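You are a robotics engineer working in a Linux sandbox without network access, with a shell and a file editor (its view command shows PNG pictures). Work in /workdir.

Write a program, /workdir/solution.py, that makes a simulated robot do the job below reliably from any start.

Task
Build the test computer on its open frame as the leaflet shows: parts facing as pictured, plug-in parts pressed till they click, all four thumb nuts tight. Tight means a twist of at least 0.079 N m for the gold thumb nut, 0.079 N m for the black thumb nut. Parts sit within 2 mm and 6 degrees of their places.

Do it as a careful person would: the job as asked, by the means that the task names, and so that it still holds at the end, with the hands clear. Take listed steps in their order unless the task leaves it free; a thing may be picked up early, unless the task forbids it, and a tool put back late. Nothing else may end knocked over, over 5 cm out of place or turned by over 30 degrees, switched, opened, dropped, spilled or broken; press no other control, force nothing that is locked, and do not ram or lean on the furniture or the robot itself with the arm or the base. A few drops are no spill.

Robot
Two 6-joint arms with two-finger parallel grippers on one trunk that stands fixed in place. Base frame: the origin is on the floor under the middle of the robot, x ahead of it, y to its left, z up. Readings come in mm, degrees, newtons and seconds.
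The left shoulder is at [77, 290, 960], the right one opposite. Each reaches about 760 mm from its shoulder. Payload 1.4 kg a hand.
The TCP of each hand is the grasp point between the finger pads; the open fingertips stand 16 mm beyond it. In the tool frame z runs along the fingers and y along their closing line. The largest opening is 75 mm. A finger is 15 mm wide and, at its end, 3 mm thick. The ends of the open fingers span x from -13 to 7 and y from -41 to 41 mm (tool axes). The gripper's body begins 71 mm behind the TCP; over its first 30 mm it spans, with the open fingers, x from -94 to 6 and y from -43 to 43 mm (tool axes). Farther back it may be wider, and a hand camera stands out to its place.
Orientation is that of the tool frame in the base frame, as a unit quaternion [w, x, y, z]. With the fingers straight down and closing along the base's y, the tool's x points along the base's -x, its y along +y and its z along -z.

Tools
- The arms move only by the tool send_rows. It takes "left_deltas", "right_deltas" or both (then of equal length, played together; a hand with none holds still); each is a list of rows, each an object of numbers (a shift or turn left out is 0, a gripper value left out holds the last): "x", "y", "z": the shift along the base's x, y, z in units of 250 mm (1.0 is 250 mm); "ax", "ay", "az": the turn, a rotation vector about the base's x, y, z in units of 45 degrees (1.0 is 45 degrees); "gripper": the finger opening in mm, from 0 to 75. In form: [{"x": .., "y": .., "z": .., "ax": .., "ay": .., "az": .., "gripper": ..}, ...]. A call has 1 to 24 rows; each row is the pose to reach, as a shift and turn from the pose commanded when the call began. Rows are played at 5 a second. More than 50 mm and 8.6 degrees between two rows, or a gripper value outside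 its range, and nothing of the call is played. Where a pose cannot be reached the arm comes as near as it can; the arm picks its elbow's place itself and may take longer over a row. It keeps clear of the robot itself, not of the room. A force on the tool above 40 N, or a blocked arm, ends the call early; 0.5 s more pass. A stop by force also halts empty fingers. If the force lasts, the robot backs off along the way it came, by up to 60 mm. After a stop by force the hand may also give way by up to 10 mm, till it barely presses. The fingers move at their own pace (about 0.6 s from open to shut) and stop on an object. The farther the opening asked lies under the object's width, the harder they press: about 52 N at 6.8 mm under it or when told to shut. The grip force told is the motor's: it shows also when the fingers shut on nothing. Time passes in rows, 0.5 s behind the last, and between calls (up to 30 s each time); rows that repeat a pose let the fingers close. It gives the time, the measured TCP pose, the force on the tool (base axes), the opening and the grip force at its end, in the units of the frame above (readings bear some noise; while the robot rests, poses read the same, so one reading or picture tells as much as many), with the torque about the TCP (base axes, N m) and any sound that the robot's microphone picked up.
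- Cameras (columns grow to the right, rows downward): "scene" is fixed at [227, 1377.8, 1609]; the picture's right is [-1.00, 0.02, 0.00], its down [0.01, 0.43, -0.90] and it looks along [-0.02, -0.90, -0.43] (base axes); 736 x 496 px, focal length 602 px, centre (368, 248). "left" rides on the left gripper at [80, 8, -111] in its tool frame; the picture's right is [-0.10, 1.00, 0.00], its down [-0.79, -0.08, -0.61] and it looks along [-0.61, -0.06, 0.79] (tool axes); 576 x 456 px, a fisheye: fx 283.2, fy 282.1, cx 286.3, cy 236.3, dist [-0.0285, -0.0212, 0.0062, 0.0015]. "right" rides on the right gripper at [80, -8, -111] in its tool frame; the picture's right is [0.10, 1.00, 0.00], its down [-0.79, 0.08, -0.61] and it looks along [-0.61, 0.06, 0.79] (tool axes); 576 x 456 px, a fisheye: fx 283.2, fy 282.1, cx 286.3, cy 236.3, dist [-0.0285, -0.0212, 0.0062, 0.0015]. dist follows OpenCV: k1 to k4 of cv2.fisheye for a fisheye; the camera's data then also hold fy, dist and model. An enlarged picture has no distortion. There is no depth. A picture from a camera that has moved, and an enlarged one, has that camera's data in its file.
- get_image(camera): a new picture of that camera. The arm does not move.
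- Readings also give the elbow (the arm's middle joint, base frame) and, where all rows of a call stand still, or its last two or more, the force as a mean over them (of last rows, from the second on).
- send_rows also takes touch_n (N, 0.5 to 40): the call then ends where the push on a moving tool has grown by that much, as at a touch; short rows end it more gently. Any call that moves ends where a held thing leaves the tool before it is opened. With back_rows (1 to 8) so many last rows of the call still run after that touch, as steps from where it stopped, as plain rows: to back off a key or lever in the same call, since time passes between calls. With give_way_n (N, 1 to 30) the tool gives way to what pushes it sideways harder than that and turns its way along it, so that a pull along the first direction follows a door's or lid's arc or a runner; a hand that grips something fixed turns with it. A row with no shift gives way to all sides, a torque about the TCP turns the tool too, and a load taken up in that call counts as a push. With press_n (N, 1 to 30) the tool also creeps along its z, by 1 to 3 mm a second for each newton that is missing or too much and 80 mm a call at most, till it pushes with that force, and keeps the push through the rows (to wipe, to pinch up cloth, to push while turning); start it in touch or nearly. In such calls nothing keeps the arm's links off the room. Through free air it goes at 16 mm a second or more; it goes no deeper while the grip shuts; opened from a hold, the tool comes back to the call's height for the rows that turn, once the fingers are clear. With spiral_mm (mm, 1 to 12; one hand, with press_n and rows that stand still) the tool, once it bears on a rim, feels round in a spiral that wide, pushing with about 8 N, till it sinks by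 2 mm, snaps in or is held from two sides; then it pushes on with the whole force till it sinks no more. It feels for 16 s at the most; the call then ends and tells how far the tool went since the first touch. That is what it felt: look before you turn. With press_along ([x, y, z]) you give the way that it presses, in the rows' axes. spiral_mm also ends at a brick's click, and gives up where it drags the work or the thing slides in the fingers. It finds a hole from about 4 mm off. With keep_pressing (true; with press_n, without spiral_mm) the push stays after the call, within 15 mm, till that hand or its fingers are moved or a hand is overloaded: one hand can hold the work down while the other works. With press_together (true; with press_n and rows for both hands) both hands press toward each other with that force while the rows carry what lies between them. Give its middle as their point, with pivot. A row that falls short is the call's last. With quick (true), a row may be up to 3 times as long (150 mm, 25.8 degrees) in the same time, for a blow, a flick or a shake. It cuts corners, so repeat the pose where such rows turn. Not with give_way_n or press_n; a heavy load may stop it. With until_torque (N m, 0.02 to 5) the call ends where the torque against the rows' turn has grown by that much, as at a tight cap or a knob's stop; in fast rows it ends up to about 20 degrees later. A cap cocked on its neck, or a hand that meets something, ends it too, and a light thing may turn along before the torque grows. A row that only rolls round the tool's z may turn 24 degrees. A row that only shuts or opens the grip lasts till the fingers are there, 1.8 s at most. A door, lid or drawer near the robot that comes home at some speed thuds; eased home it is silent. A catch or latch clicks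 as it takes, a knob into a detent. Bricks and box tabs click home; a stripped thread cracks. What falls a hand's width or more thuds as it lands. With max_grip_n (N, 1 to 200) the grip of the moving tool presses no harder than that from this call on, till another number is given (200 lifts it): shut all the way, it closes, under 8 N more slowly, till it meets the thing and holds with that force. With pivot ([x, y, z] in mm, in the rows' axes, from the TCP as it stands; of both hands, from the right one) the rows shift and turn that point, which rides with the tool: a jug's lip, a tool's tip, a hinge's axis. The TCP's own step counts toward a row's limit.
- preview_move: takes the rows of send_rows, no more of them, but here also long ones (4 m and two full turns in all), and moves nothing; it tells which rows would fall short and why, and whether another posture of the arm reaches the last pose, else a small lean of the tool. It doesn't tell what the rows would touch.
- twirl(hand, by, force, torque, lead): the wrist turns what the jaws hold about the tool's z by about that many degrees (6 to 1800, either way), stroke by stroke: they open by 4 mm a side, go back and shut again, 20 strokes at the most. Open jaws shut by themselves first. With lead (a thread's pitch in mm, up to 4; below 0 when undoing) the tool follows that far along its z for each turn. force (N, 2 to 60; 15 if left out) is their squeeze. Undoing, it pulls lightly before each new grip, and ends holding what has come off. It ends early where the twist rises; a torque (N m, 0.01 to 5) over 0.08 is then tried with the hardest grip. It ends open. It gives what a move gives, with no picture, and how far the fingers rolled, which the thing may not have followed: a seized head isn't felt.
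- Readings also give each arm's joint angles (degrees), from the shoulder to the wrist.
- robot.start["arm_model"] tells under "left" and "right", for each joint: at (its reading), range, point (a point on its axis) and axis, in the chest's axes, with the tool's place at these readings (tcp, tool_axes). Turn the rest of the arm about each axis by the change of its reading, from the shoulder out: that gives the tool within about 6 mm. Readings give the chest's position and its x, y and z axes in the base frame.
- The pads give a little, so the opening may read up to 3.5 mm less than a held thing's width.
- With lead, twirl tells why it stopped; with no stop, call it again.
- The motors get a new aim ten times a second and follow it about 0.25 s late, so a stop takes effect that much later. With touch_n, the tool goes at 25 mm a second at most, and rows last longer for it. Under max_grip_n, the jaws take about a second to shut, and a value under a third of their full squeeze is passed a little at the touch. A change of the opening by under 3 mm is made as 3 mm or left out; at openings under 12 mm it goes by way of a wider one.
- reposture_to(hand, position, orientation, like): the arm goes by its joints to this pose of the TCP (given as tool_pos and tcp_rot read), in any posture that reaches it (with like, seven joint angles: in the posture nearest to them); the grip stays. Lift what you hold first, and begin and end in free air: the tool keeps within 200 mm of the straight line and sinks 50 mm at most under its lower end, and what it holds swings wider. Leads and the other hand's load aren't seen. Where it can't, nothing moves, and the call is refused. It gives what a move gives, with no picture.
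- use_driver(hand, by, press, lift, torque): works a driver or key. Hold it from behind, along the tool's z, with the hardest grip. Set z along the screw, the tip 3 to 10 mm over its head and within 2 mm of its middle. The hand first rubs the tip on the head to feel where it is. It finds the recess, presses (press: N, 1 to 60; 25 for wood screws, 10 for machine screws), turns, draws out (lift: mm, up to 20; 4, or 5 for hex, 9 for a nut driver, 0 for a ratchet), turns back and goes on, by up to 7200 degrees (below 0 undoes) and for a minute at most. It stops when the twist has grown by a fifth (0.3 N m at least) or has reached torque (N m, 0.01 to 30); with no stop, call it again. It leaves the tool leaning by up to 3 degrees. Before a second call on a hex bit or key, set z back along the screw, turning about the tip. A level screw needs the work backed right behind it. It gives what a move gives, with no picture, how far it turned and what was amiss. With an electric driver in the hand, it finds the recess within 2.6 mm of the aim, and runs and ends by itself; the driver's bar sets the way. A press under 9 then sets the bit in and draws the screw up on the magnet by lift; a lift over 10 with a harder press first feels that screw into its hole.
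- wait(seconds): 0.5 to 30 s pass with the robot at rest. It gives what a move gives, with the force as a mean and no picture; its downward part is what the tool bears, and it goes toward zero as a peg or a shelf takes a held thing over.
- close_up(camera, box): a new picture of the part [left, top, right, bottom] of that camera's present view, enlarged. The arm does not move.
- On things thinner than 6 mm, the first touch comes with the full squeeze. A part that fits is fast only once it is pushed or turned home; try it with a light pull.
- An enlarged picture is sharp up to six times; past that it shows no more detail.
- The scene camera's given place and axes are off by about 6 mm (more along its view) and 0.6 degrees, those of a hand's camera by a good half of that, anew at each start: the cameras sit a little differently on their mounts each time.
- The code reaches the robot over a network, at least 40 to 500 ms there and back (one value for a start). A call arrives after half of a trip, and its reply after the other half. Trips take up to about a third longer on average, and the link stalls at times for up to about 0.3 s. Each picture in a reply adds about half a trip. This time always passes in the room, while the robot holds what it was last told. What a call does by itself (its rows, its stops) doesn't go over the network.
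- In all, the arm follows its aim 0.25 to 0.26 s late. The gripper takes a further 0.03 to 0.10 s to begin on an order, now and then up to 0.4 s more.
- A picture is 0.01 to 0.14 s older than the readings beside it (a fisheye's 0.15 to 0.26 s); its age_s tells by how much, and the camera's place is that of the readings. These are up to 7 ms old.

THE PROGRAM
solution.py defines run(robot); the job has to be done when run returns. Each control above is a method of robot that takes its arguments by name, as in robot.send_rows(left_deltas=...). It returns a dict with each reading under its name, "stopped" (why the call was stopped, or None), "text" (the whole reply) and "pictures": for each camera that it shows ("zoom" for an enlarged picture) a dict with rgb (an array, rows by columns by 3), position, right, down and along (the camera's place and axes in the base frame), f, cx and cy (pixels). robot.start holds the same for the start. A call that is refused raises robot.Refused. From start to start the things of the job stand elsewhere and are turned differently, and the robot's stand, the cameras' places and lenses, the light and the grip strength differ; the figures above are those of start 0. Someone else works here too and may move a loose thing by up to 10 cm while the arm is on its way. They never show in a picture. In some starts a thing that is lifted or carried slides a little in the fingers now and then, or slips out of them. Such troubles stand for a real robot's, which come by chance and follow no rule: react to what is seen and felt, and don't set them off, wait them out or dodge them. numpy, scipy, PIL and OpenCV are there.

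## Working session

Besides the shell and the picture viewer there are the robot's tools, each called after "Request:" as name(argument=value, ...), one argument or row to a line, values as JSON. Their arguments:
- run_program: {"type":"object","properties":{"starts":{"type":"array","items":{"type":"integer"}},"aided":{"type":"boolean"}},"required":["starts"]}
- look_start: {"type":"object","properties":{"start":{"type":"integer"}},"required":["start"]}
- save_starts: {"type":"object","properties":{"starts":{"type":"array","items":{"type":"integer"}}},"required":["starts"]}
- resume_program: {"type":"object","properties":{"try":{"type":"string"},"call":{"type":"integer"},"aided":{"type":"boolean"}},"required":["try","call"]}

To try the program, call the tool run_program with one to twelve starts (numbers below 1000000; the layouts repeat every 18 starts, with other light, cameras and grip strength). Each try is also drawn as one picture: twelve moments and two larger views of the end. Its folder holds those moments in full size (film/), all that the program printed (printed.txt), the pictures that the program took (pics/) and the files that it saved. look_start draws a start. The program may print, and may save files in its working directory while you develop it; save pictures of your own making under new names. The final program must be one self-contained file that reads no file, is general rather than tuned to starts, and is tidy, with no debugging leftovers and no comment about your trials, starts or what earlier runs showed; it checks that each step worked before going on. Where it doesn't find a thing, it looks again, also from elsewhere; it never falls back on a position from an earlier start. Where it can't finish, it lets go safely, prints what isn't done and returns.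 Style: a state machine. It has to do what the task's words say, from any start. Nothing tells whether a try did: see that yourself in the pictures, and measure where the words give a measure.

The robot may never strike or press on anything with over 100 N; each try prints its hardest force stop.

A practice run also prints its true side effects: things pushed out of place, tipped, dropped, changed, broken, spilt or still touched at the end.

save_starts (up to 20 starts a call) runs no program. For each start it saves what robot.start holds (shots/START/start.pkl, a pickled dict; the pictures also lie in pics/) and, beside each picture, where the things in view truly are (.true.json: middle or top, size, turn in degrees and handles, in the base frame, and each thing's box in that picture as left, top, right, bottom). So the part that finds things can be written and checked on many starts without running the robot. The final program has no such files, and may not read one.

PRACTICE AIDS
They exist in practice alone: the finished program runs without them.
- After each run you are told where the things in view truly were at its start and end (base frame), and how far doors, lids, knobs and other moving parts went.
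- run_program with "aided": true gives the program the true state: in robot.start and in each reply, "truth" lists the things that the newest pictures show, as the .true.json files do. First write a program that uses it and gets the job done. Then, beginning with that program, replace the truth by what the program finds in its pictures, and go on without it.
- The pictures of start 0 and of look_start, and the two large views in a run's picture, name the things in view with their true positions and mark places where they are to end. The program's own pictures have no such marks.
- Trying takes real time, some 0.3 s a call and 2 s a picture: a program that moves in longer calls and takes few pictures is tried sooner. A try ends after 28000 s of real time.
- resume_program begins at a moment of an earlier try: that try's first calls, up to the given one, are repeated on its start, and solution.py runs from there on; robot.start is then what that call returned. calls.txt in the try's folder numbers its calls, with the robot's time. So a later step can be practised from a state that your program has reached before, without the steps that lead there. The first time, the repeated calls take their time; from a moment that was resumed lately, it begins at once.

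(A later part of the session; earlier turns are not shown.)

```bash
cd /workdir && wc -l src/*.py && grep -n "def \|^class " src/i_skills.py src/f_arm.py
```

```text
   149 src/a_geom.py
    84 src/b_kin.py
   544 src/c_vision.py
   218 src/d_models.py
   114 src/d_parts.py
   184 src/e_world.py
   245 src/f_arm.py
   464 src/g_sight.py
   549 src/h_plan.py
   253 src/h_slide.py
   765 src/i_skills.py
   257 src/j_job.py
  3826 total
src/i_skills.py:5:class Seat:
src/i_skills.py:11:    def __init__(self, computer, name, local, rim, way="laid", early=0.0, lee=0.0):
src/i_skills.py:17:    def poses(self, kind):
src/i_skills.py:21:    def align(self, thing):
src/i_skills.py:25:    def holds(self, across, low, high):
src/i_skills.py:29:    def options(self, planner, thing, grasps):
src/i_skills.py:47:class Aside:
src/i_skills.py:52:    def __init__(self, banned):
src/i_skills.py:55:    def options(self, planner, thing, grasps):
src/i_skills.py:62:def seats(computer):
src/i_skills.py:64:    def on_board(x, y, z):
src/i_skills.py:91:class Skills:
src/i_skills.py:94:    def __init__(self, scene):
src/i_skills.py:99:    def other(self, arm):
src/i_skills.py:102:    def travel(self, arm, q):
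src/i_skills.py:109:    def go(self, arm, tool):
src/i_skills.py:112:    def park(self, arm):
src/i_skills.py:116:    def make_way(self, arm):
src/i_skills.py:120:    def look_from(self, arm, outlook, first=False):
src/i_skills.py:137:    def look_over(self, thing, swing):
src/i_skills.py:148:    def examine(self, fan, swing):
src/i_skills.py:161:    def get_clear(self, arm):
src/i_skills.py:174:    def lay_down(self, arm):
src/i_skills.py:182:    def shed(self, arm):
src/i_skills.py:206:    def pick(self, move, thing):
src/i_skills.py:211:    def take(self, move, thing):
src/i_skills.py:228:    def headroom(self, thing, grasp):
src/i_skills.py:233:    def close_on(self, arm, thing, grasp, width):
src/i_skills.py:244:    def pinch(self, arm, thing, grasp, width, back):
src/i_skills.py:267:    def check_hold(self, arm):
src/i_skills.py:272:    def lose(self, arm):
src/i_skills.py:277:    def let_go(self, arm, opening, spread=(1.0, 1.0, 1.0, 1.5, 1.5, 2.0)):
src/i_skills.py:283:    def put_down(self, move):
src/i_skills.py:296:    def hand_over(self, move, thing):
src/i_skills.py:315:    def draw(self, move):
src/i_skills.py:340:    def drag(self, move, thing):
src/i_skills.py:362:    def shove(self, move, thing):
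src/i_skills.py:382:    def tip_up(self, move, thing):
src/i_skills.py:408:    def find_again(self, arm, thing):
src/i_skills.py:416:    def hidden(self, arm, thing):
src/i_skills.py:420:    def ease(self, arm):
src/i_skills.py:423:    def withdraw(self, arm, height=40.0):
src/i_skills.py:428:    def place(self, seat):
src/i_skills.py:431:    def miss(self, thing, seat):
src/i_skills.py:437:    def sight_in(self, arm, thing, seat):
src/i_skills.py:455:    def call_witness(self, thing):
src/i_skills.py:467:    def watch(self, arm, thing, seat):
src/i_skills.py:472:    def hover(self, arm, thing, seat):
src/i_skills.py:485:    def lower(self, arm, thing, seat, height):
src/i_skills.py:490:    def bear_down(self, arm, thing, seat, force):
src/i_skills.py:495:    def inside(self, thing, seat):
src/i_skills.py:501:    def carry_to(self, arm, thing, seat):
src/i_skills.py:503:        def over():
src/i_skills.py:518:    def feel_in(self, arm, thing, seat, radius):
src/i_skills.py:529:    def look_in_touch(self, arm, thing, seat):
src/i_skills.py:536:    def insert(self, arm, thing, seat, radius):
src/i_skills.py:552:    def press_home(self, arm, thing, seat):
src/i_skills.py:561:    def fit(self, move, seat):
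src/i_skills.py:570:    def refit(self, move, thing, seat):
src/i_skills.py:578:    def leave(self, move, seat):
src/i_skills.py:583:    def retire(self, arm, thing, seat, height):
src/i_skills.py:590:    def expect(self, thing, seat):
src/i_skills.py:598:    def press(self, thing, seat):
src/i_skills.py:620:    def force_home(self, arm, thing, seat, upright, tips):
src/i_skills.py:626:        def drift():
src/i_skills.py:629:        def righted():
src/i_skills.py:641:    def settle(self, arm, target, back):
src/i_skills.py:650:    def orbit(self, arm, tool, middle, relief, elbow):
src/i_skills.py:659:    def start_nut(self, arm, thing, seat):
src/i_skills.py:677:    def strokes(self, arm, thing, seat):
src/i_skills.py:688:    def fasten(self, move, seat):
src/i_skills.py:698:    def tighten(self, thing, seat):
src/i_skills.py:700:        def worth(option):
src/i_skills.py:731:    def stand_round(self, arm, thing, seat, tool):
src/i_skills.py:750:    def inspect(self, arm, thing, seat):
src/i_skills.py:759:    def join(self, thing, seat):
src/f_arm.py:8:class Trouble(Exception):
src/f_arm.py:12:class Arm:
src/f_arm.py:20:    def __init__(self, robot, side, belief):
src/f_arm.py:32:    def tool(self):
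src/f_arm.py:36:    def eye(self):
src/f_arm.py:39:    def note(self, reply):
src/f_arm.py:48:    def picture(self, box=None):
src/f_arm.py:64:    def yielding(self, q, force, point):
src/f_arm.py:69:    def command(self, q, way):
src/f_arm.py:76:    def play(self, aims, opening=None, **options):
src/f_arm.py:100:    def relax(self):
src/f_arm.py:107:    def timed(self, aims, speed):
src/f_arm.py:126:    def commands(self, path):
src/f_arm.py:135:    def follow(self, path, speed=40.0):
src/f_arm.py:140:    def line(self, start, end):
src/f_arm.py:145:    def reaching(self, tool):
src/f_arm.py:147:        def leaning(angle):
src/f_arm.py:150:        def spare(angle):
src/f_arm.py:158:    def slide(self, tool, speed=12.0):
src/f_arm.py:161:    def approach(self, tool, back):
src/f_arm.py:176:    def learn_leads(self, q, side):
src/f_arm.py:183:    def strength(self, q, point):
src/f_arm.py:189:    def push(self, tool, force, point, rows=5):
src/f_arm.py:198:    def thrust(self, tool, force, point):
src/f_arm.py:205:    def haul(self, path, force, point):
src/f_arm.py:212:    def stir(self, tool, radius, force, point):
src/f_arm.py:224:    def spin(self, tool, angle, step, force=np.zeros(3), middle=None, opening=None):
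src/f_arm.py:233:    def holds(self, width):
src/f_arm.py:237:    def grip(self, opening):
src/f_arm.py:241:def within_range(q):
```

```bash
cd /workdir && cat src/f_arm.py && sed -n 548,660p src/i_skills.py && sed -n 748,765p src/i_skills.py
```

```text
# ---------------------------------------------------------------------- arms

SHUT_TIPS = oblong((-5.9, 6.6), (-2.8, 2.8), TIP)


class Trouble(Exception):
    """A step did not go as it should."""


class Arm:
    """One arm. Poses given to it are true ones: it allows for calibration, friction, load and soft joints."""

    STIFFNESS = np.array([80.0, 80.0, 80.0, 10.0, 10.0, 10.0]) * 1000 * np.pi / 180
    LAG = np.array([0.25, 0.75, 0.6, 0.55, 0.45, 0.33])
    RUN_UP = np.array([0.35, 0.8, 0.8, 0.8, 0.7, 0.7])
    PACE = np.array([0.2, 0.12, 0.12, 0.16, 0.2, 1.0])

    def __init__(self, robot, side, belief):
        self.robot, self.side, self.chain = robot, side, Chain(side)
        self.posture, self.clicked = Posture(np.zeros(6), np.zeros(6)), False
        self.note(robot.start)
        self.aim = self.posture.q.copy()
        self.lens = View(robot.start["pictures"][side])
        self.calibration = Calibration(self.chain, inverse(self.chain.tool(self.aim)) @ self.lens.read, belief)
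        self.leads = np.array([-self.LAG, self.LAG])
        self.resting = self.chain.joints(pose((350, 430 * self.chain.mirror, 1000), hand_axes(10 * self.chain.mirror, 8)))
        self.goal, self.load, self.gain, self.oriented, self.watching = self.aim.copy(), None, np.ones(3), False, False

    @property
    def tool(self):
        return self.calibration.tool(self.posture)

    @property
    def eye(self):
        return self.calibration.eye(self.posture)

    def note(self, reply):
        w, x, y, z = reply[self.side + "_tcp_rot"]
        self.posture.q = self.chain.joints(pose(reply[self.side + "_tool_pos"], Rotation.from_quat((x, y, z, w)).as_matrix()))
        self.opening, self.force = reply[self.side + "_gripper_width"], np.array(reply[self.side + "_ft_force"])
        self.moment = np.array(reply[self.side + "_moment"])
        self.reply, self.heard = reply, " ".join(line for line in reply["text"].splitlines() if line.startswith("heard"))
        for sound in re.findall("click|snap|pop", self.heard):
            self.clicked = sound != "pop"

    def picture(self, box=None):
        """A picture, or an enlarged part of one, taken while the arm is at rest."""
        for _ in range(4):
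            if box is None:
                picture = self.robot.get_image(camera=self.side)["pictures"][self.side]
            else:
                picture = self.robot.close_up(camera=self.side, box=[float(edge) for edge in box])["pictures"]["zoom"]
            view, before = View(picture, gain=self.gain), self.posture.q
            self.posture.q = self.chain.joints(view.read @ inverse(self.calibration.mount))
            if np.abs(self.posture.q - before).max() < 0.4:
                break
            trace("swinging", self.posture.q - before)
        self.calibration.wander(1.0)
        view.eye = self.eye
        return view

    def yielding(self, q, force, point):
        """Degrees that the joints give way to a force at a point in the tool frame."""
        points, hinges, tool = self.chain.links(q)
        return (np.cross(apply(tool, point) - points, force) * hinges).sum(1) / self.STIFFNESS

    def command(self, q, way):
        """The joint command under which the arm stops at q when it comes from a given side."""
        aim = q + self.leads.mean(0) + way * (self.leads[1] - self.leads[0]) / 2
        if self.load is not None:
            aim = aim + self.yielding(q, UP * self.load.kind.weight, apply(self.load.local, self.load.kind.centre))
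        return aim

    def play(self, aims, opening=None, **options):
        """Sends joint commands as rows."""
        aims = [np.clip(aim, np.maximum(JOINT_LOW, (-180, -180, 16, -180, -180, -180)) + 0.1, JOINT_HIGH - 0.1) for aim in aims]
        longest = np.array([46.0, 8.2]) * (3 if options.get("quick") else 1)
        tools = [self.chain.tool(aim) for aim in (self.aim, *aims)]
        counts = [math.floor((gap(a, b) / longest).max()) + 1 for a, b in zip(tools, tools[1:])]
        aims = [aim for a, b, count in zip([self.aim, *aims], aims, counts) for aim in np.linspace(a, b, count + 1)[1:]]
        while aims:
            part, aims, start = aims[:24], aims[24:], self.chain.tool(self.aim)
            steps = [np.r_[(tool[:3, 3] - start[:3, 3]) / 250, turn_of(tool[:3, :3] @ start[:3, :3].T) / 45]
                     for tool in map(self.chain.tool, part)]
            rows = [dict(zip(("x", "y", "z", "ax", "ay", "az"), map(float, step))) for step in steps]
            if opening is not None:
                rows[0]["gripper"] = opening
            self.note(self.robot.send_rows(**{self.side + "_deltas": rows}, **options))
            self.calibration.wander(np.abs(part[-1] - self.aim).max())
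            for aim in part:
                self.posture.trend = np.clip(self.posture.trend + (aim - self.aim) / self.LAG, -1, 1)
                self.aim = aim
            if self.reply["stopped"] or "out of reach" in self.reply["text"]:
                reason = self.reply["stopped"] or "out of reach"
                self.relax()
                raise Trouble(f"the {self.side} arm was stopped: {reason}")

    def relax(self):
        """Makes the present pose the commanded one."""
        self.aim, self.goal = self.posture.q.copy(), self.posture.q.copy()
        tool = self.chain.tool(self.aim)
        x, y, z, w = Rotation.from_matrix(tool[:3, :3]).as_quat()
        self.note(self.robot.reposture_to(hand=self.side, position=tool[:3, 3].tolist(), orientation=[w, x, y, z]))

    def timed(self, aims, speed):
        """Rows along a string of commands, of so many millimetres at most, that go gently at the ends and near full stretch."""
        aims = np.array([self.aim, *aims])
        shares = np.linspace(0, 1, 9)[1:, None]
        fine = np.vstack([aims[:1], *(a + shares * (b - a) for a, b in zip(aims, aims[1:]))])
        tools = [self.chain.tool(q) for q in fine]
        steps = np.c_[[gap(a, b) for a, b in zip(tools, tools[1:])], np.abs(np.diff(fine, axis=0))]
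        limits = np.r_[speed, min(7.5, speed / 3), np.maximum(speed * self.PACE, 1.5)]
        stretched = steps[:, 4] / np.interp(fine[1:, 2], (30, 55), (1.1, 5.0))
        clock = np.cumsum(np.r_[0.0, np.maximum((steps / limits).max(1), stretched) + 1e-9])
        count = math.ceil(clock[-1]) + 2
        pace = np.minimum(np.minimum(np.arange(1, count + 1), np.arange(count, 0, -1)), 3.0)
        pace = np.full(count, 1.0) if count < 5 else pace
        while clock[-1] * pace.max() / pace.sum() > 1.0:
            pace = np.insert(pace, len(pace) // 2, pace.max())
        moments = np.cumsum(pace) / pace.sum() * clock[-1]
        rows = np.stack([np.interp(moments, clock, joint) for joint in fine.T], 1)
        return [*rows, rows[-1]]

    def commands(self, path):
        """Commands for a string of joint positions, each leading in the direction in which the joint moves."""
        aims, way, last = [], self.posture.trend, self.goal
        for q in path:
            way = np.clip(way + (q - last) / 0.1, -1, 1)
            aims.append(self.command(q, way))
            last = q
        return aims

    def follow(self, path, speed=40.0):
        rows = self.timed(self.commands(path), speed)
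        self.play(rows + rows[-1:] * 2 * (speed > 20))
        self.goal = path[-1]

    def line(self, start, end):
        """Joint positions along the straight way between two poses."""
        count = math.ceil(max(gap(start, end)) / 8) + 1
        return [self.reaching(blend(start, end, share)) for share in np.linspace(0, 1, count + 1)[1:]]

    def reaching(self, tool):
        """The joint position for a pose. Where the arm is too short, the hand leans out about its own or its load's foot."""
        def leaning(angle):
            return self.calibration.exact(turned_about(tool, foot, turn(angle * axis)))

        def spare(angle):
            q = leaning(angle)
            return min(q[2] - 21.0, JOINT_HIGH[3] - 1.0 - q[3])

        points = apply(tool, SHUT_TIPS if self.load is None else apply(self.load.local, self.load.shape.corners))
        foot, axis = points[points[:, 2] < points[:, 2].min() + 4.0].mean(0), unit(np.cross(tool[:3, 3] - self.chain.base, UP))
        return within_range(leaning(brentq(spare, 0.0, 30.0, xtol=0.02) if spare(0.0) < 0 < spare(30.0) else 0.0))

    def slide(self, tool, speed=12.0):
        self.follow(self.line(self.tool, tool), speed)

    def approach(self, tool, back):
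        """Comes to a pose from a little way back, with every joint running up from a known side."""
        start = within_range(self.calibration.exact(shifted(tool, back)))
        step = self.calibration.exact(tool) - start
        way = np.where(np.abs(step) > 0.15, np.sign(step), (1, 1, 1, 1, 1, self.chain.mirror))
        q = self.calibration.exact(tool, way)
        behind = q - way * np.maximum(np.abs(step), self.RUN_UP)
        first, second, last = self.command(behind, -way), self.command(behind, way), self.command(q, way)
        count = max(4, math.ceil(norm(back) / 6))
        rows = self.timed([first], 15.0) + [second + (last - second) * share for share in np.linspace(0, 1, count + 1)]
        self.play([*rows, last])
        self.goal = q
        if (self.tool - tool)[:3, 3] @ unit(back) < 2.5:
            self.learn_leads(q, (way > 0).astype(int))

    def learn_leads(self, q, side):
        effect = self.chain.jacobian(q) * np.repeat((1.0, 2.5), 3)[:, None]
        miss = np.clip(np.linalg.solve(effect.T @ effect + 0.8 * np.eye(6), effect.T @ effect @ (q - self.posture.q)), -1, 1)
        self.leads[side, np.arange(6)] += 0.5 * miss
        self.leads[1 - side, np.arange(6)] += 0.2 * miss
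        self.leads = np.clip(self.leads, [-2.4 * self.LAG, 0 * self.LAG], [0 * self.LAG, 2.4 * self.LAG])

    def strength(self, q, point):
        """The hardest downward push at a point in the tool frame that the soft joints can keep up."""
        give = self.yielding(q, -20.0 * UP, point)
        far, wide = gap(self.chain.tool(q), self.chain.tool(q + give))
        return 20.0 * min(112.0 / far, 18.5 / wide, 9.7 / abs(give[1]))

    def push(self, tool, force, point, rows=5):
        """Aims at a pose and leans toward it with a force that acts at a point in the tool frame."""
        q = self.calibration.exact(tool)
        aim = self.command(q, np.zeros(6)) + self.yielding(q, force, point)
        far, wide = gap(self.chain.tool(self.aim), self.chain.tool(aim))
        rows = max(rows, math.ceil(max(far / 30, wide / 5)))
        self.play([self.aim + (aim - self.aim) * share for share in (*np.linspace(0, 1, rows + 1)[1:], 1.0)])
        self.goal = self.posture.q.copy()

    def thrust(self, tool, force, point):
        """Raises a push for a moment to more than the arm can keep up."""
        q = self.calibration.exact(tool)
        rise = np.linspace(self.aim, self.command(q, np.zeros(6)) + self.yielding(q, force, point), 3)
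        self.play([rise[k] for k in (1, 2, 2, 2, 1, 0, 0)], quick=True)
        self.goal = self.posture.q.copy()

    def haul(self, path, force, point):
        """Moves along joint positions against a force."""
        forces = np.broadcast_to(force, (len(path), 3))
        aims = [aim + self.yielding(q, load, point) for aim, q, load in zip(self.commands(path), path, forces)]
        self.play(self.timed(aims, 6.0))
        self.goal = self.posture.q.copy()

    def stir(self, tool, radius, force, point):
        """Presses down at a pose while going round it in ever smaller circles."""
        angles = np.radians(np.arange(0, 22 * 50, 50))
        ways = np.c_[np.cos(angles), np.sin(angles), 0 * angles]
        sizes = np.linspace(1.0, 0.25, len(ways))
        path = [self.calibration.exact(shifted(tool, radius * size * way)) for size, way in zip(sizes, ways)]
        forces = [force * (0.25 * size * np.cross(UP, way) - UP) for size, way in zip(sizes, ways)]
        aims = [aim + self.yielding(q, load, point) for aim, q, load in zip(self.commands(path), path, forces)]
        q = self.calibration.exact(tool)
        self.play([*aims, *[self.command(q, np.zeros(6)) + self.yielding(q, -force * UP, point)] * 2])
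        self.goal = self.posture.q.copy()

    def spin(self, tool, angle, step, force=np.zeros(3), middle=None, opening=None):
        """Turns the hand from a pose about a vertical axis, by so many degrees a row, after setting the fingers."""
        count, middle = math.ceil(abs(angle) / step), tool[:3, 3] if middle is None else middle
        shares = np.r_[0.5, np.arange(1.5, count + 1), count + 1] / (count + 1)
        path = [self.calibration.exact(turned_about(tool, middle, rz(angle * share))) for share in shares]
        aims = [aim + self.yielding(q, force, np.zeros(3)) for aim, q in zip(self.commands(path), path)]
        self.play([self.aim] * (opening is not None) + [*aims, aims[-1]], opening, quick=step > 7)
        self.goal = path[-1]

    def holds(self, width):
        """Whether the shut fingers stand far enough apart to have a thing of some width between them."""
        return self.opening > max(0.85 * width - 1.5, width - 7.0)

    def grip(self, opening):
        self.note(self.robot.send_rows(**{self.side + "_deltas": [{"gripper": float(np.clip(opening, 0, 75))}] * 2}))


def within_range(q):
    """The nearest joint position that the arm can take. An overstretched one is drawn in without turning the hand."""
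    short = max(21.0 - q[2], 0.0)
    back = min(short, 7.2) / 2
    return np.clip(q + (0, -back, short, back - short, 0, 0), JOINT_LOW, JOINT_HIGH)
            self.look_in_touch(arm, thing, seat)
            return self.inside(thing, seat)
        return True

    def press_home(self, arm, thing, seat):
        """Presses a held part ever harder, until it clicks or the arm has no more to give."""
        seat.hardest = arm.strength(arm.posture.q, thing.local[:3, 3])
        with contextlib.suppress(Trouble):
            for force in np.unique(np.minimum(seat.forces, seat.hardest)):
                if not arm.clicked:
                    self.bear_down(arm, thing, seat, force)
            self.ease(arm)

    def fit(self, move, seat):
        """Sets a held part into its place, presses it till it clicks if it is to, and lets go of it."""
        arm, thing = move.arm, move.arm.load
        self.carry_to(arm, thing, seat)
        arm.clicked = False
        if not any(self.insert(arm, thing, seat, radius) for radius in (1.5, 2.0, 2.0, 2.5, 3.0)):
            raise Trouble(f"the {thing.name} does not go into its place")
        self.leave(move, seat)

    def refit(self, move, thing, seat):
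        """Takes a new hold of a part that stands high in its socket, and presses it again."""
        if self.take(move, thing):
            move.arm.clicked = False
            self.lower(move.arm, thing, seat, -1.5)
            self.press_home(move.arm, thing, seat)
            self.leave(move, seat)

    def leave(self, move, seat):
        arm, thing = move.arm, move.arm.load
        self.let_go(arm, move.opening)
        self.retire(arm, thing, seat, self.headroom(thing, inverse(thing.pose) @ arm.tool))

    def retire(self, arm, thing, seat, height):
        """Draws a hand back from a part, which is fast if it has clicked and not popped out again."""
        seat.fast = seat.plugged and arm.clicked
        self.expect(thing, seat)
        self.withdraw(arm, height)
        seat.fast &= arm.clicked

    def expect(self, thing, seat):
        """Takes a part that has been let go of to stand in its socket, where one with a narrow foot may lean."""
        height, feet = 0.3 * seat.rim * (seat.plugged and not seat.fast), thing.shape.feet
        leaning = np.clip(140.0 / np.ptp(feet, axis=0)[1::-1], 1.0, 1.0 if seat.fast else 4.0)
        about_foot = lever(shifted(self.place(seat), self.place(seat)[:3, :3] @ feet.mean(0)), apply(self.place(seat), thing.shape.middle))
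        doubt = about_foot @ variances((0.4, 0.4, 1.0 + 0.5 * height, *leaning, 0.7)) @ about_foot.T
        thing.put_on(self.scene.computer, raised(seat.local, height), doubt)

    def press(self, thing, seat):
        """Sets a part that stands in its socket upright under the fingertips, and presses it until it clicks."""
        arm, touch, opening = self.planner.prod(thing, seat.presses)
        self.make_way(arm)
        self.go(arm, raised(thing.pose @ touch, 25.0))
        self.sight_in(arm, thing, seat)
        arm.grip(opening)
        upright, tips = self.place(seat) @ touch, apply(inverse(touch), thing.kind.crown)
        leaning = shifted(upright, apply(thing.pose - self.place(seat), thing.kind.crown))
        way = -unit(self.place(seat)[:3, :3] @ thing.kind.crown)
        self.settle(arm, lambda: raised(leaning, 3.0), 8.0 * UP)
        arm.clicked = False
        arm.slide(raised(leaning, -1.0), 2.5)
        with contextlib.suppress(Trouble):
            arm.push(arm.tool, -5.0 * UP, tips)
            arm.haul(arm.line(arm.tool, raised(upright, (arm.tool - upright)[2, 3])), 5.0 * way, tips)
        with contextlib.suppress(Trouble):
            self.force_home(arm, thing, seat, upright, tips)
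        arm.push(arm.tool, np.zeros(3), tips, 3)
        self.retire(arm, thing, seat, 25.0)
        return arm

    def force_home(self, arm, thing, seat, upright, tips):
        """Pushes ever harder with the fingertips until there is a click. If the part leans away, the next try allows for that."""
        axes, narrow = self.place(seat)[:3, :3], np.ptp(thing.shape.feet, axis=0)[:2].argmin()
        across, along = axes[:, narrow], axes[:, 1 - narrow]
        way = seat.slant * across - unit(axes @ thing.kind.crown)

        def drift():
            return (arm.tool - upright)[:3, 3] @ across

        def righted():
            roll = turn_of(arm.tool[:3, :3] @ upright[:3, :3].T) @ along
            return shifted(turned_about(arm.tool, arm.tool[:3, 3], turn(-roll * along)), -drift() * across)

        for force in np.unique(np.minimum((14, 21, 27, 31, 35), arm.strength(arm.posture.q, tips))):
            arm.push(righted(), force * way, tips)
            trace("press", force, drift(), (arm.tool - upright)[:3, 3], turn_of(arm.tool @ inverse(upright)), arm.force, arm.heard)
            if arm.clicked or abs(drift()) > 5.0 + 0.12 * force + seat.presses:
                seat.slant -= 0.05 * np.sign(drift())
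                return
        arm.thrust(righted(), min(39.0 + 3.0 * seat.presses, 48.0) * (way + (0, 0, 0.06, -0.06)[seat.presses % 4] * along), tips)

    def settle(self, arm, target, back):
        """Comes to a pose again and again until the hand is close to it."""
        for attempt in range(4):
            arm.approach(target(), back)
            if norm((arm.tool - target())[:2, 3]) < 1.2 + 0.3 * attempt:
                return

    # ---- thumb nuts

    def orbit(self, arm, tool, middle, relief, elbow):
        """How far a hand can go round a vertical axis from a pose: clockwise (below zero) and the other way."""
        angles = np.arange(-240, 241, 10)
        tools = np.array([turned_about(tool, middle, rz(angle)) for angle in angles])
        q = arm.calibration.roughly(tools)
        free = (leeway(q) > 3) & np.isfinite(self.planner.reach_costs(arm, tools, relief)) & (q[:, 2] > elbow)
        free &= (relief.room(tools, np.full(len(tools), 15.0)) >= 0) & (np.abs(q[:, 5] - q[24, 5]) < np.abs(angles) + 60)
        return angles[(angles <= 0) & ~free].max(initial=-250) + 10, angles[(angles >= 0) & ~free].min(initial=250) - 10

    def start_nut(self, arm, thing, seat):
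        """Gets a held nut onto its stud and turns it until it holds against a light pull."""
        return tool

    def inspect(self, arm, thing, seat):
        """Looks at a part that has been let go of. Gives its sideways error and its least and greatest height over its place."""
        arm.grip(75)
        if not self.sight_in(arm, thing, seat):
            return np.inf, np.inf, np.inf
        across, heights = self.miss(thing, seat)
        trace("inspect", across, heights.min(), heights.max())
        return norm(across), *heights

    def join(self, thing, seat):
        """Makes a fitted part one with the computer."""
        computer = self.scene.computer
        computer.shape = joined([(computer.shape, pose()), (thing.shape, seat.local)])
        computer.kind = Kind(computer.shape, GREEN, 0.0, rests=[pose()])
        self.scene.things.remove(thing)
        thing.local = None
```

```bash
cd /workdir && cat src/j_job.py && cat dev/ck.py && ls runs/058_start63 | head -40
```

```text
# ------------------------------------------------------------------- the job

class Job:
    """The build as a state machine. Each state is a method that gives the name of the next one."""

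    PATIENCE, PRESSES = 12, 6

    def __init__(self, robot):
        self.robot, self.scene = robot, Scene(robot)
        self.skills = Skills(self.scene)
        self.planner, self.arms = self.skills.planner, self.scene.arms
        self.steps = seats(self.scene.computer)
        self.goal = self.thing = self.move = self.hand = self.berth = self.failed = None
        self.pulls, self.lookouts, self.coaxings, self.examinations, self.start_afresh = 8, -1, 0, 0, False
        self.state, self.troubles, self.searches, self.shunned, self.set_aside = "survey", 0, 0, [], []

    def advance(self):
        try:
            self.state = getattr(self, self.state)()
        except (Trouble, self.robot.Refused) as trouble:
            print(f"Trouble in '{self.state}': {trouble}")
            self.troubles, self.failed = self.troubles + 1, self.state
            self.state = "recover" if self.troubles < self.PATIENCE else "finish"

    def survey(self):
        for arm in self.arms:
            self.skills.park(arm)
        for arm, outlook in itertools.product(self.arms, OUTLOOKS):
            self.skills.look_from(arm, outlook, first=True)
        return "choose"

    def choose(self):
        """Takes up the next step of the leaflet, once the frame stands within easy reach."""
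        if not self.steps:
            return "finish"
        self.goal = self.steps[0]
        if self.scene.computer.local is None or (self.searches < 3 and self.strays()):
            return "search"
        if self.lookouts < 2 * len(NOOKS) - 1 and len(self.scene.placed()) < len(self.scene.things):
            return "search"
        if any(arm.load and (self.start_afresh or not self.pulls and arm.load.name != self.goal.name) for arm in self.arms):
            self.goal = Aside(None)
            return self.decide([])
        self.start_afresh = False
        if self.pulls:
            return "arrange"
        things = [thing for thing in self.scene.named(self.goal.name) if thing.local is not None]
        for thing in things:
            if thing.hand is None and not (thing.certain or lies_flat(thing) or self.examinations > 6):
                self.thing = thing
                return "examine"
            if thing.hand is None and gap(thing.pose, self.skills.place(self.goal))[0] < 9 + self.goal.rim * self.goal.plugged:
                self.thing = thing
                if self.goal.screwed or self.goal.fast:
                    return "accept" if self.goal.fast else "tighten"
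                self.goal.align(thing)
                across, heights = self.skills.miss(thing, self.goal)
                if self.goal.plugged and self.goal.holds(norm(across), *heights) and self.goal.presses < self.PRESSES:
                    return "press"
        return self.decide(things) if things else "search"

    def strays(self):
        """The things that have gone missing since they were seen."""
        return [thing for thing in self.scene.things if thing.local is None and thing.last is not None]

    def decide(self, things):
        """Plans for the one of some things that is easiest to bring to the goal."""
        held = [arm.load for arm in self.arms if arm.load is not None]
        moves = [(self.planner.plan(thing, self.goal, self.shunned), thing) for thing in held or things]
        self.move, self.thing = min(moves, key=lambda entry: entry[0].cost if entry[0] else np.inf)
        trace("choose", self.thing.name, *((self.move.action, self.move.arm.side, self.move.cost, self.move.opening, (self.move.place @ self.move.grasp)[:3, 2], self.move.place[:3, 3]) if self.move else ()))
        return self.move.action if self.move else "shed" if held else "coax"

    def arrange(self):
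        """Clears the way for the frame and plans the next pull at it."""
        computer = self.scene.computer
        self.berth = self.planner.berth() if self.berth is None else self.berth
        lane = self.planner.lane(self.berth, 22.0)
        things = [thing for thing in self.scene.placed() if thing is not computer and self.scene.is_loose(thing)
                  and lane.distance(apply(thing.pose, thing.shape.corners)).min() <= (-22.0 if thing.shape.radius > 40 else 0.0)]
        if self.planner.remoteness(computer.pose, self.berth) > (25.0 if self.berth[0, 3] < 460 else 12.0) or any(arm.load for arm in self.arms):
            if things and self.troubles < 3 or any(arm.load for arm in self.arms):
                self.goal = Aside(Relief([(lane, pose()), *self.planner.reserved()]))
                return self.decide(things)
            self.move = self.planner.pull(self.berth)
            trace("pull", gap(computer.pose, self.berth), *((self.move.arm.side, self.move.shift, self.move.grasp[:3, 3]) if self.move else ()))
            if self.move is not None:
                self.pulls -= 1
                return "draw"
        self.pulls = 0
        return "choose"

    def draw(self):
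        self.skills.draw(self.move)
        return "choose"

    def search(self):
        """Looks round for what is missing: first where a thing was last, then from another place each time."""
        self.searches += 1
        if self.searches > 44:
            raise Trouble(f"no {self.goal.name} is to be seen")
        if self.strays() and self.searches % 12 in (1, 2):
            self.skills.look_over(self.strays()[0], (0, 50, -50)[self.searches % 3])
        else:
            self.lookouts += 1
            rounds, k = divmod(self.lookouts // 2, len(NOOKS + OUTLOOKS))
            (x, y, z), yaw, pitch = (NOOKS + OUTLOOKS)[k]
            self.skills.look_from(self.arms[self.lookouts % 2], ((x, y - 25 * (rounds % 3), z), yaw + 15 * (rounds % 3), pitch))
        return "choose"

    def examine(self):
        """Finds out which way round the fan stands."""
        self.examinations += 1
        self.skills.examine(self.thing, (30, 0, -30)[self.examinations % 3])
        return "choose"

    def coax(self):
        """Plans for a thing that no grasp fits."""
        self.coaxings += 1
        self.move = Coaxer(self.planner).plan(self.thing) if self.thing.hand is None and self.coaxings < 40 else None
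        if self.move is None:
            return "make_room"
        trace("coax", self.thing.name, self.move.action, self.move.arm.side, self.move.cost, self.move.opening, self.move.shift, self.move.place[:3, 3])
        return self.move.action

    def make_room(self):
        """Sets aside the nearest part that hems a thing in."""
        def apart(other):
            return other.shape.distance(apply(inverse(other.pose) @ self.thing.pose, self.thing.shape.corners)).min()

        others = [other for other in self.scene.placed() if other not in (self.thing, self.scene.computer, *self.set_aside)]
        for other in sorted(others, key=apart) if self.thing.hand is None else ():
            self.move = self.planner.plan(other, Aside(None), self.shunned) if apart(other) < 45 else None
            if self.move is not None:
                self.thing = other
                self.set_aside.append(other)
                return "pick"
        raise Trouble(f"the {self.thing.name} cannot be got hold of")

    def drag(self):
        self.skills.drag(self.move, self.thing)
        return "choose"

    def shove(self):
        self.skills.shove(self.move, self.thing)
        return "choose"

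    def tip_up(self):
        self.skills.tip_up(self.move, self.thing)
        return "choose"

    def pick(self):
        self.skills.pick(self.move, self.thing)
        return "choose"

    def put_down(self):
        self.skills.put_down(self.move)
        return "choose"

    def shed(self):
        self.skills.shed(next(arm for arm in self.arms if arm.load))
        return "choose"

    def hand_over(self):
        self.skills.hand_over(self.move, self.thing)
        return "choose"

    def deliver(self):
        if isinstance(self.goal, Aside):
            return "put_down"
        self.goal.local, self.hand = inverse(self.scene.computer.pose) @ self.move.place, self.move.arm
        if self.goal.screwed:
            self.skills.fasten(self.move, self.goal)
            return "tighten"
        self.goal.presses = 0
        self.skills.fit(self.move, self.goal)
        return "check"

    def tighten(self):
        self.hand = self.skills.tighten(self.thing, self.goal)
        return "check"

    def check(self):
        """A part is done when it is seen in its place and, if it is to, has clicked or got tight."""
        seat = self.goal
        across, low, high = self.skills.inspect(self.hand, self.thing, seat)
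        if seat.plugged and not seat.fast and seat.holds(across, low, high) and seat.presses < self.PRESSES:
            weak = seat.forces and seat.hardest < max(seat.forces)
            if seat.name == "fan" and seat.presses == 2:
                self.thing.certain = False
                return "choose"
            return "refit" if weak and low > 4.0 and not seat.presses else "press"
        if not seat.fast and (across > 2.0 or high > 2.0 or low + high > seat.rim):
            if across == np.inf:
                self.thing.forget()
            raise Trouble(f"the {self.thing.name} does not sit right")
        if seat.plugged and not seat.fast:
            print(f"Not sure: the {seat.name} is down in its socket, but no click was heard")
        return "accept"

    def accept(self):
        self.skills.join(self.thing, self.steps.pop(0))
        self.troubles, self.searches, self.coaxings, self.shunned, self.set_aside = 0, 0, 0, [], []
        return "choose"

    def refit(self):
        self.goal.presses += 1
        self.move = self.planner.plan(self.thing, self.goal)
        if self.move is not None:
            self.hand = self.move.arm
            self.skills.refit(self.move, self.thing, self.goal)
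        return "check" if self.thing.local is not None else "choose"

    def press(self):
        try:
            self.hand = self.skills.press(self.thing, self.goal)
        finally:
            self.goal.presses += 1
        return "check"

    def recover(self):
        """Gets the hands clear and has the next try go another way."""
        if self.move is not None and self.failed in ("pick", "hand_over", "draw"):
            self.shunned.append((self.move.arm, self.move.grasp))
        for arm in self.arms:
            self.skills.get_clear(arm)
        self.start_afresh = self.troubles % 2 == 0
        if any(arm.load and not self.scene.look_at(arm, arm.load, SLIDING, SLIPPED, 0.33 + 0.12 * self.start_afresh) for arm in self.arms):
            return "shed"
        lying = self.thing is not None and self.thing.local is not None and self.thing.hand is None
        return "review" if lying and self.failed in ("pick", "drag", "shove", "tip_up") else "choose"

    def review(self):
        """Looks what a mishap has done to a thing and its neighbours."""
        self.scene.distrust(self.thing.middle)
        self.skills.look_over(self.thing, (0, 40, -40)[self.troubles % 3])
        return "choose"

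    def finish(self):
        """Leaves the hands empty and clear of everything."""
        for arm in sorted(self.arms, key=lambda arm: arm.load is None):
            with contextlib.suppress(Trouble, self.robot.Refused):
                if self.steps:
                    self.skills.get_clear(arm)
                if arm.load is not None:
                    self.skills.lay_down(arm)
                self.skills.park(arm)
        for step in self.steps:
            print(f"Not done: the {step.name}")


def run(robot):
    job = Job(robot)
    while job.state is not None:
        job.advance()
# offline checkpoint loading: exec(open('dev/ck.py').read()); job=ck('037',171)
import glob,sys,pickle
exec(''.join(open(f).read() for f in sorted(glob.glob('/workdir/src/*.py'))))
exec(open('/workdir/dev/trace.py').read()); exec(open('/workdir/dev/harness.py').read()); TR['dir']='/tmp'
class _R: start={}; Refused=type('Refused',(Exception,),{})
def ck(run,call): return restore(_R(),run,call)[1]
exec(open('/workdir/dev/tools.py').read())
import json
def loadpic(run,name):
    d=json.load(open('/workdir/runs/%s/pics/%s.json'%(run,name))); d['rgb']=np.array(Image.open('/workdir/runs/%s/pics/%s.png'%(run,name)).convert('RGB')); return d
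def pics(run): return sorted((os.path.basename(f)[:-5] for f in glob.glob('/workdir/runs/%s/pics/*.json'%run) if 'true' not in f),key=lambda n:int(n.split('_')[0]))
calls.txt
ck0000.pkl
ck0000.txt
ck0066.pkl
ck0066.txt
ck0078.pkl
ck0078.txt
ck0087.pkl
ck0087.txt
ck0096.pkl
ck0096.txt
ck0104.pkl
ck0104.txt
ck0119.pkl
ck0119.txt
ck0132.pkl
ck0132.txt
ck0148.pkl
ck0148.txt
ck0157.pkl
ck0157.txt
ck0183.pkl
ck0183.txt
ck0186.pkl
ck0186.txt
ck0196.pkl
ck0196.txt
ck0211.pkl
ck0211.txt
ck0231.pkl
ck0231.txt
ck0252.pkl
ck0252.txt
ck0255.pkl
ck0255.txt
ck0267.pkl
ck0267.txt
ck0269.pkl
ck0269.txt
ck0280.pkl
```

```bash
cd /workdir && cat runs/058_start63/ck0267.txt | cut -c1-400 | head -30; grep -n "def prod" -A42 src/h_plan.py; cat dev/harness.py
```

```text
t: 542.9
left_tool_pos: [602.9, 43.0, 877.2]
left_tcp_rot: [0.181, -0.647, 0.706, -0.223]
left_ft_force: [-0.3, 0.9, -0.2]
left_moment: [0.04, -0.03, 0.0]
left_gripper_width: 0.0
left_gripper_force: 35.5
left_joint angles: [23.6, 47.4, 0.0, 70.5, 29.7, 98.3, 106.1]
left_elbow: [256.2, 214.0, 1138.8]
right_tool_pos: [348.0, -428.0, 1000.0]
right_tcp_rot: [0.069, 0.086, 0.994, -0.007]
right_ft_force: [0.4, -0.7, 0.6]
right_moment: [0.02, 0.0, -0.02]
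right_gripper_width: 75.0
right_gripper_force: 0.1
right_joint angles: [-23.0, 11.9, 0.0, 86.0, 74.4, 88.3, -13.0]
right_elbow: [129.0, -328.9, 1218.1]
left joints allow a turn about the tool's z of: [230.0, -10.0]
chest position: [0.0, -0.1, 960.0]
chest axes: [[1.0, 0.0, 0.0], [0.0, 1.0, 0.0], [0.0, 0.0, 1.0]]
stops so far: 1
413:    def prod(self, thing, attempt):
414-        """The arm, the tool's pose on a standing part and the opening for pressing on its top."""
415-        size, crown = np.ptp(thing.shape.corners, axis=0)[:2], thing.kind.crown
416-        along, across = np.eye(3)[np.argsort(-size)]
417-        tips, touches = SHUT_TIPS, []
418-        tilts = [np.eye(3), *(turn(axis * angle) for axis in (along, across) for angle in range(-40, 41, 10) if angle)]
419-        for tilt, closing in itertools.product(tilts, (along, -along, across, -across)):
420-            axes = tilt @ np.c_[np.cross(closing, -UP), closing, -UP]
421-            touching = tips[tips @ axes[2] < (tips @ axes[2]).min() + 0.1]
422-            spread = size.max() > 40 and abs(axes[:, 1] @ along) > 0.999
423-            wobble = (size.min() < 20 < size.max() / 2) * (12.5 - np.ptp(touching @ axes.T @ across)) * (0.2 + 0.1 * norm(crown[:2]))
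424-            touches.append((pose(crown - axes @ touching.mean(0), axes), 0.35 * size.max() * spread, wobble))
425-        touches = Grasps(*zip(*touches))
426-        costs = self.standing_costs(touches, raised(thing.pose, 5.0)[None], self.scene.relief(), 3.0)[0][0] + touches.costs
427-        if not np.isfinite(costs).any():
428-            raise Trouble(f"the top of the {thing.name} is out of reach")
429-        for side, index in np.argwhere(np.isfinite(costs)):
430-            arm, frame = self.arms[side], touches.frames[index]
431-            strength = arm.strength(arm.calibration.exact(thing.pose @ frame), apply(inverse(frame), crown))
432-            costs[side, index] += max(36.0 + 4 * attempt - strength, 0.0) * (0.3 + 0.3 * attempt)
433-        side, index = np.unravel_index(costs.argmin(), costs.shape)
434-        return self.arms[side], touches.frames[index], touches.widths[index]
435-
436-    def vantage(self, arm, thing, point, axis):
437-        """The way to a pose from which an idle hand's camera sees a point of a thing about along an axis, or None."""
438-        holder, mount, lens, relief = self.arms[arm is self.arms[0]], arm.calibration.mount, arm.lens, self.scene.relief()
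439-        hands = [hand_axes(yaw, pitch) for yaw in range(-150, 151, 15) for pitch in (-5, 10, 25)]
440-        tools = np.array([pose(point - axes @ apply(mount, (0, 0, far)), axes) for axes in hands for far in (240, 290, 340)])
441-        eyes, points = tools @ mount, GLOVE.at(tools, np.full(len(tools), 75.0))
442-        costs = self.reach_costs(arm, tools, relief) + np.linalg.norm(eyes[:, :3, 3] - point, axis=1) / 100
443-        costs -= 8 * np.abs(eyes[:, :3, 2] @ axis)
444-        apart = (placed(tools, -WRIST_TO_TCP[None])[:, 0, 1] - apply(holder.tool, -WRIST_TO_TCP)[1]) * arm.chain.mirror
445-        costs[(apart < 115) | (eyes[:, 0, 3] < 230) | ~relief.clear(points, np.full(points.shape[1], 5))] = np.inf
446-        postures = (holder.goal + holder.yielding(holder.goal, -25.0 * UP, np.zeros(3)), holder.goal,
447-                    within_range(holder.calibration.exact(raised(holder.tool, 80.0))))
448-        busy = np.vstack([holder.chain.bones(q) for q in postures])
449-        for k in np.flatnonzero(np.isfinite(costs)):
450-            costs[k] += np.inf if cdist(busy, arm.chain.bones(arm.calibration.roughly(tools[k]))).min() < 122.0 else 0.0
451-        rated = []
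452-        for k in np.argsort(costs)[:min(np.isfinite(costs).sum(), 30)]:
453-            if min(hand_shape(75.0).distance(apply(inverse(raised(holder.tool, up)), points[k, ::2])).min() for up in (-25, 25, 75)) > 20:
454-                lens.eye = eyes[k]
455-                rated.append((costs[k] - 8 * self.scene.exposure(lens, thing), k))
import io, sys, types
class Proxy:
    def __init__(s,robot,n=0): s.t=0; s.text=robot.start.get('text',''); s._r=robot; s.n=n; s.start=robot.start; s.Refused=robot.Refused
    def __getattr__(s,name):
        if name.startswith('_'): raise AttributeError(name)
        f=getattr(s._r,name)
        def g(**k):
            s.n+=1; r=f(**k); s.t=r.get('t',s.t); s.text=r.get('text','')
            h=[l for l in r.get('text','').splitlines() if l.startswith('heard')]
            if h or r.get('stopped') or 'out of reach' in r.get('text',''): print('   #%d %s %s %s'%(s.n,name,h,r.get('stopped')),[l for l in r['text'].splitlines() if 'reach' in l or 'body' in l])
            return r
        return g
G=globals()
class Pk(pickle.Pickler):
    def persistent_id(s,o):
        if isinstance(o,Proxy): return 'robot'
        if isinstance(o,type) and G.get(o.__name__) is o and o.__module__==G['__name__']: return 'class:'+o.__name__
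        if 'Kind' in G and isinstance(o,Kind) and getattr(o,'key',None): return 'kind:'+o.key
        if isinstance(o,np.ndarray) and o.size>200000: return 'none'
        if isinstance(o,Relief): return 'none'
class Up(pickle.Unpickler):
    def persistent_load(s,p):
        if p=='robot': return s.robot
        if p=='none': return None
        if p.startswith('kind:'): return s.kinds[p[5:]]
        return G[p[6:]]
def save(robot,obj,tag=''):
    for n,k in obj.scene.kinds.items(): k.key=n
    with open('ck%04d.pkl'%robot.n,'wb') as f: Pk(f).dump((obj,TR['n']))
    open('ck%04d.txt'%robot.n,'w').write(robot.text)
    print('== checkpoint',robot.n,tag)
def restore(robot,run,call):
    robot=Proxy(robot,call)
    u=Up(open(glob.glob('/workdir/runs/%s*/ck%04d.pkl'%(run,call))[0],'rb')); u.robot=robot; u.kinds=catalogue()
    obj,TR['n']=u.load()
    obj.scene.__dict__.pop('bare',None); obj.scene.bench.shape=joined([(obj.scene.mat,pose()),*trays()])
    for t in obj.scene.things:
        if getattr(t,'last',None) is not None and t.last.ndim==1: t.last=pose(t.last)
    for o,d in [(obj,dict(failed=None,start_afresh=False,hand=None,lookouts=20,examinations=0,coaxings=0,set_aside=[]))]+[(t,dict(last=None,certain=True)) for t in obj.scene.things]+EXTRA(obj):
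        for k,v in d.items(): o.__dict__.setdefault(k,v)
    for t in obj.scene.things:
        if t is not obj.scene.computer: t.shape=t.kind.shape
    return robot,obj
import glob
def where(scene):
    for t in scene.things: print('  %-14s'%t.name,None if t.local is None else ((t.middle-scene.bench.pose[:3,3]).round(1).tolist(),round(heading(t.pose)),round(lean(t.pose))),t.seen)
def rel(K,thing,local):
    d=inverse(K.scene.computer.pose@local)@thing.pose; return 'rel %s %s'%(d[:3,3].round(2),turn_of(d).round(1))
def snap(K,A,points,margin=20):
    v=K.scene.zoom(A,points,margin); TR['n']+=1; cv2.imwrite('m%03d.jpg'%TR['n'],np.clip(v.rgb,0,255).astype(np.uint8)[::-1,::-1,::-1]); print('snap',TR['n'])

def drive(robot,job,until=None,stop_on_trouble=True,skip=(),patience=99,cap=4200):
    """runs the state machine with checkpoints"""
    t0=time.time()
    while job.state is not None:
        st=job.state
        if st=='choose' and job.troubles>=patience and job.steps:
            s=job.steps.pop(0); print('!!!! GIVING UP',s.name); job.troubles,job.searches,job.coaxings,job.shunned,job.start_afresh=0,0,0,[],True
            if s.name=='cooler': job.steps.pop(0)
        while job.state=='choose' and job.steps and job.steps[0].name in skip: job.steps.pop(0)
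        if st not in('choose',): save(robot,job,'%s %s t=%.0f real=%.0f'%(st,job.thing and job.thing.name,robot.t,time.time()-t0))
        if until and until(job): return
        if time.time()-t0>cap: print('!!!! TIME CAP'); return
        if st=='recover' and stop_on_trouble: return
        job.advance()
    print('END calls',robot.n,'t',robot.t,'real %.0f cpu %.0f'%(time.time()-t0,time.process_time()))
def fresh(job,keep=False):
    """new step definitions for a restored job"""
    new=seats(job.scene.computer); n=len(job.steps); 
    new=new[len(new)-n:]
    if n and job.goal is job.steps[0]:
        new[0].local=job.goal.local; new[0].__dict__.update({k:v for k,v in job.goal.__dict__.items() if k in('fast','snug')}); job.goal=new[0]
    job.steps=new

def EXTRA(job): return [(a,dict(watching=False,clicked=False)) for a in job.arms]+[(s,dict(hardest=0.,turned=0.,slant=0.)) for s in job.steps]
def which(robot,options):
    """the (run, call) among some that this resumed start is"""
    best=None
    for run,call in options:
        lines=open(glob.glob('/workdir/runs/%s*/calls.txt'%run)[0]).read().splitlines()
        t=[float(l.split()[1]) for l in lines if l.split()[0]==str(call)]
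        f=glob.glob('/workdir/runs/%s*/ck%04d.txt'%(run,call))
        if 't' in robot.start and t: d=abs(robot.start['t']-t[0])
        elif f:
            import difflib; d=1-difflib.SequenceMatcher(None,open(f[0]).read(),robot.start.get('text','')).ratio()
        else: d=50
        if best is None or d<best[0]: best=d,run,call
    print('resuming',best); return best[1:]
```

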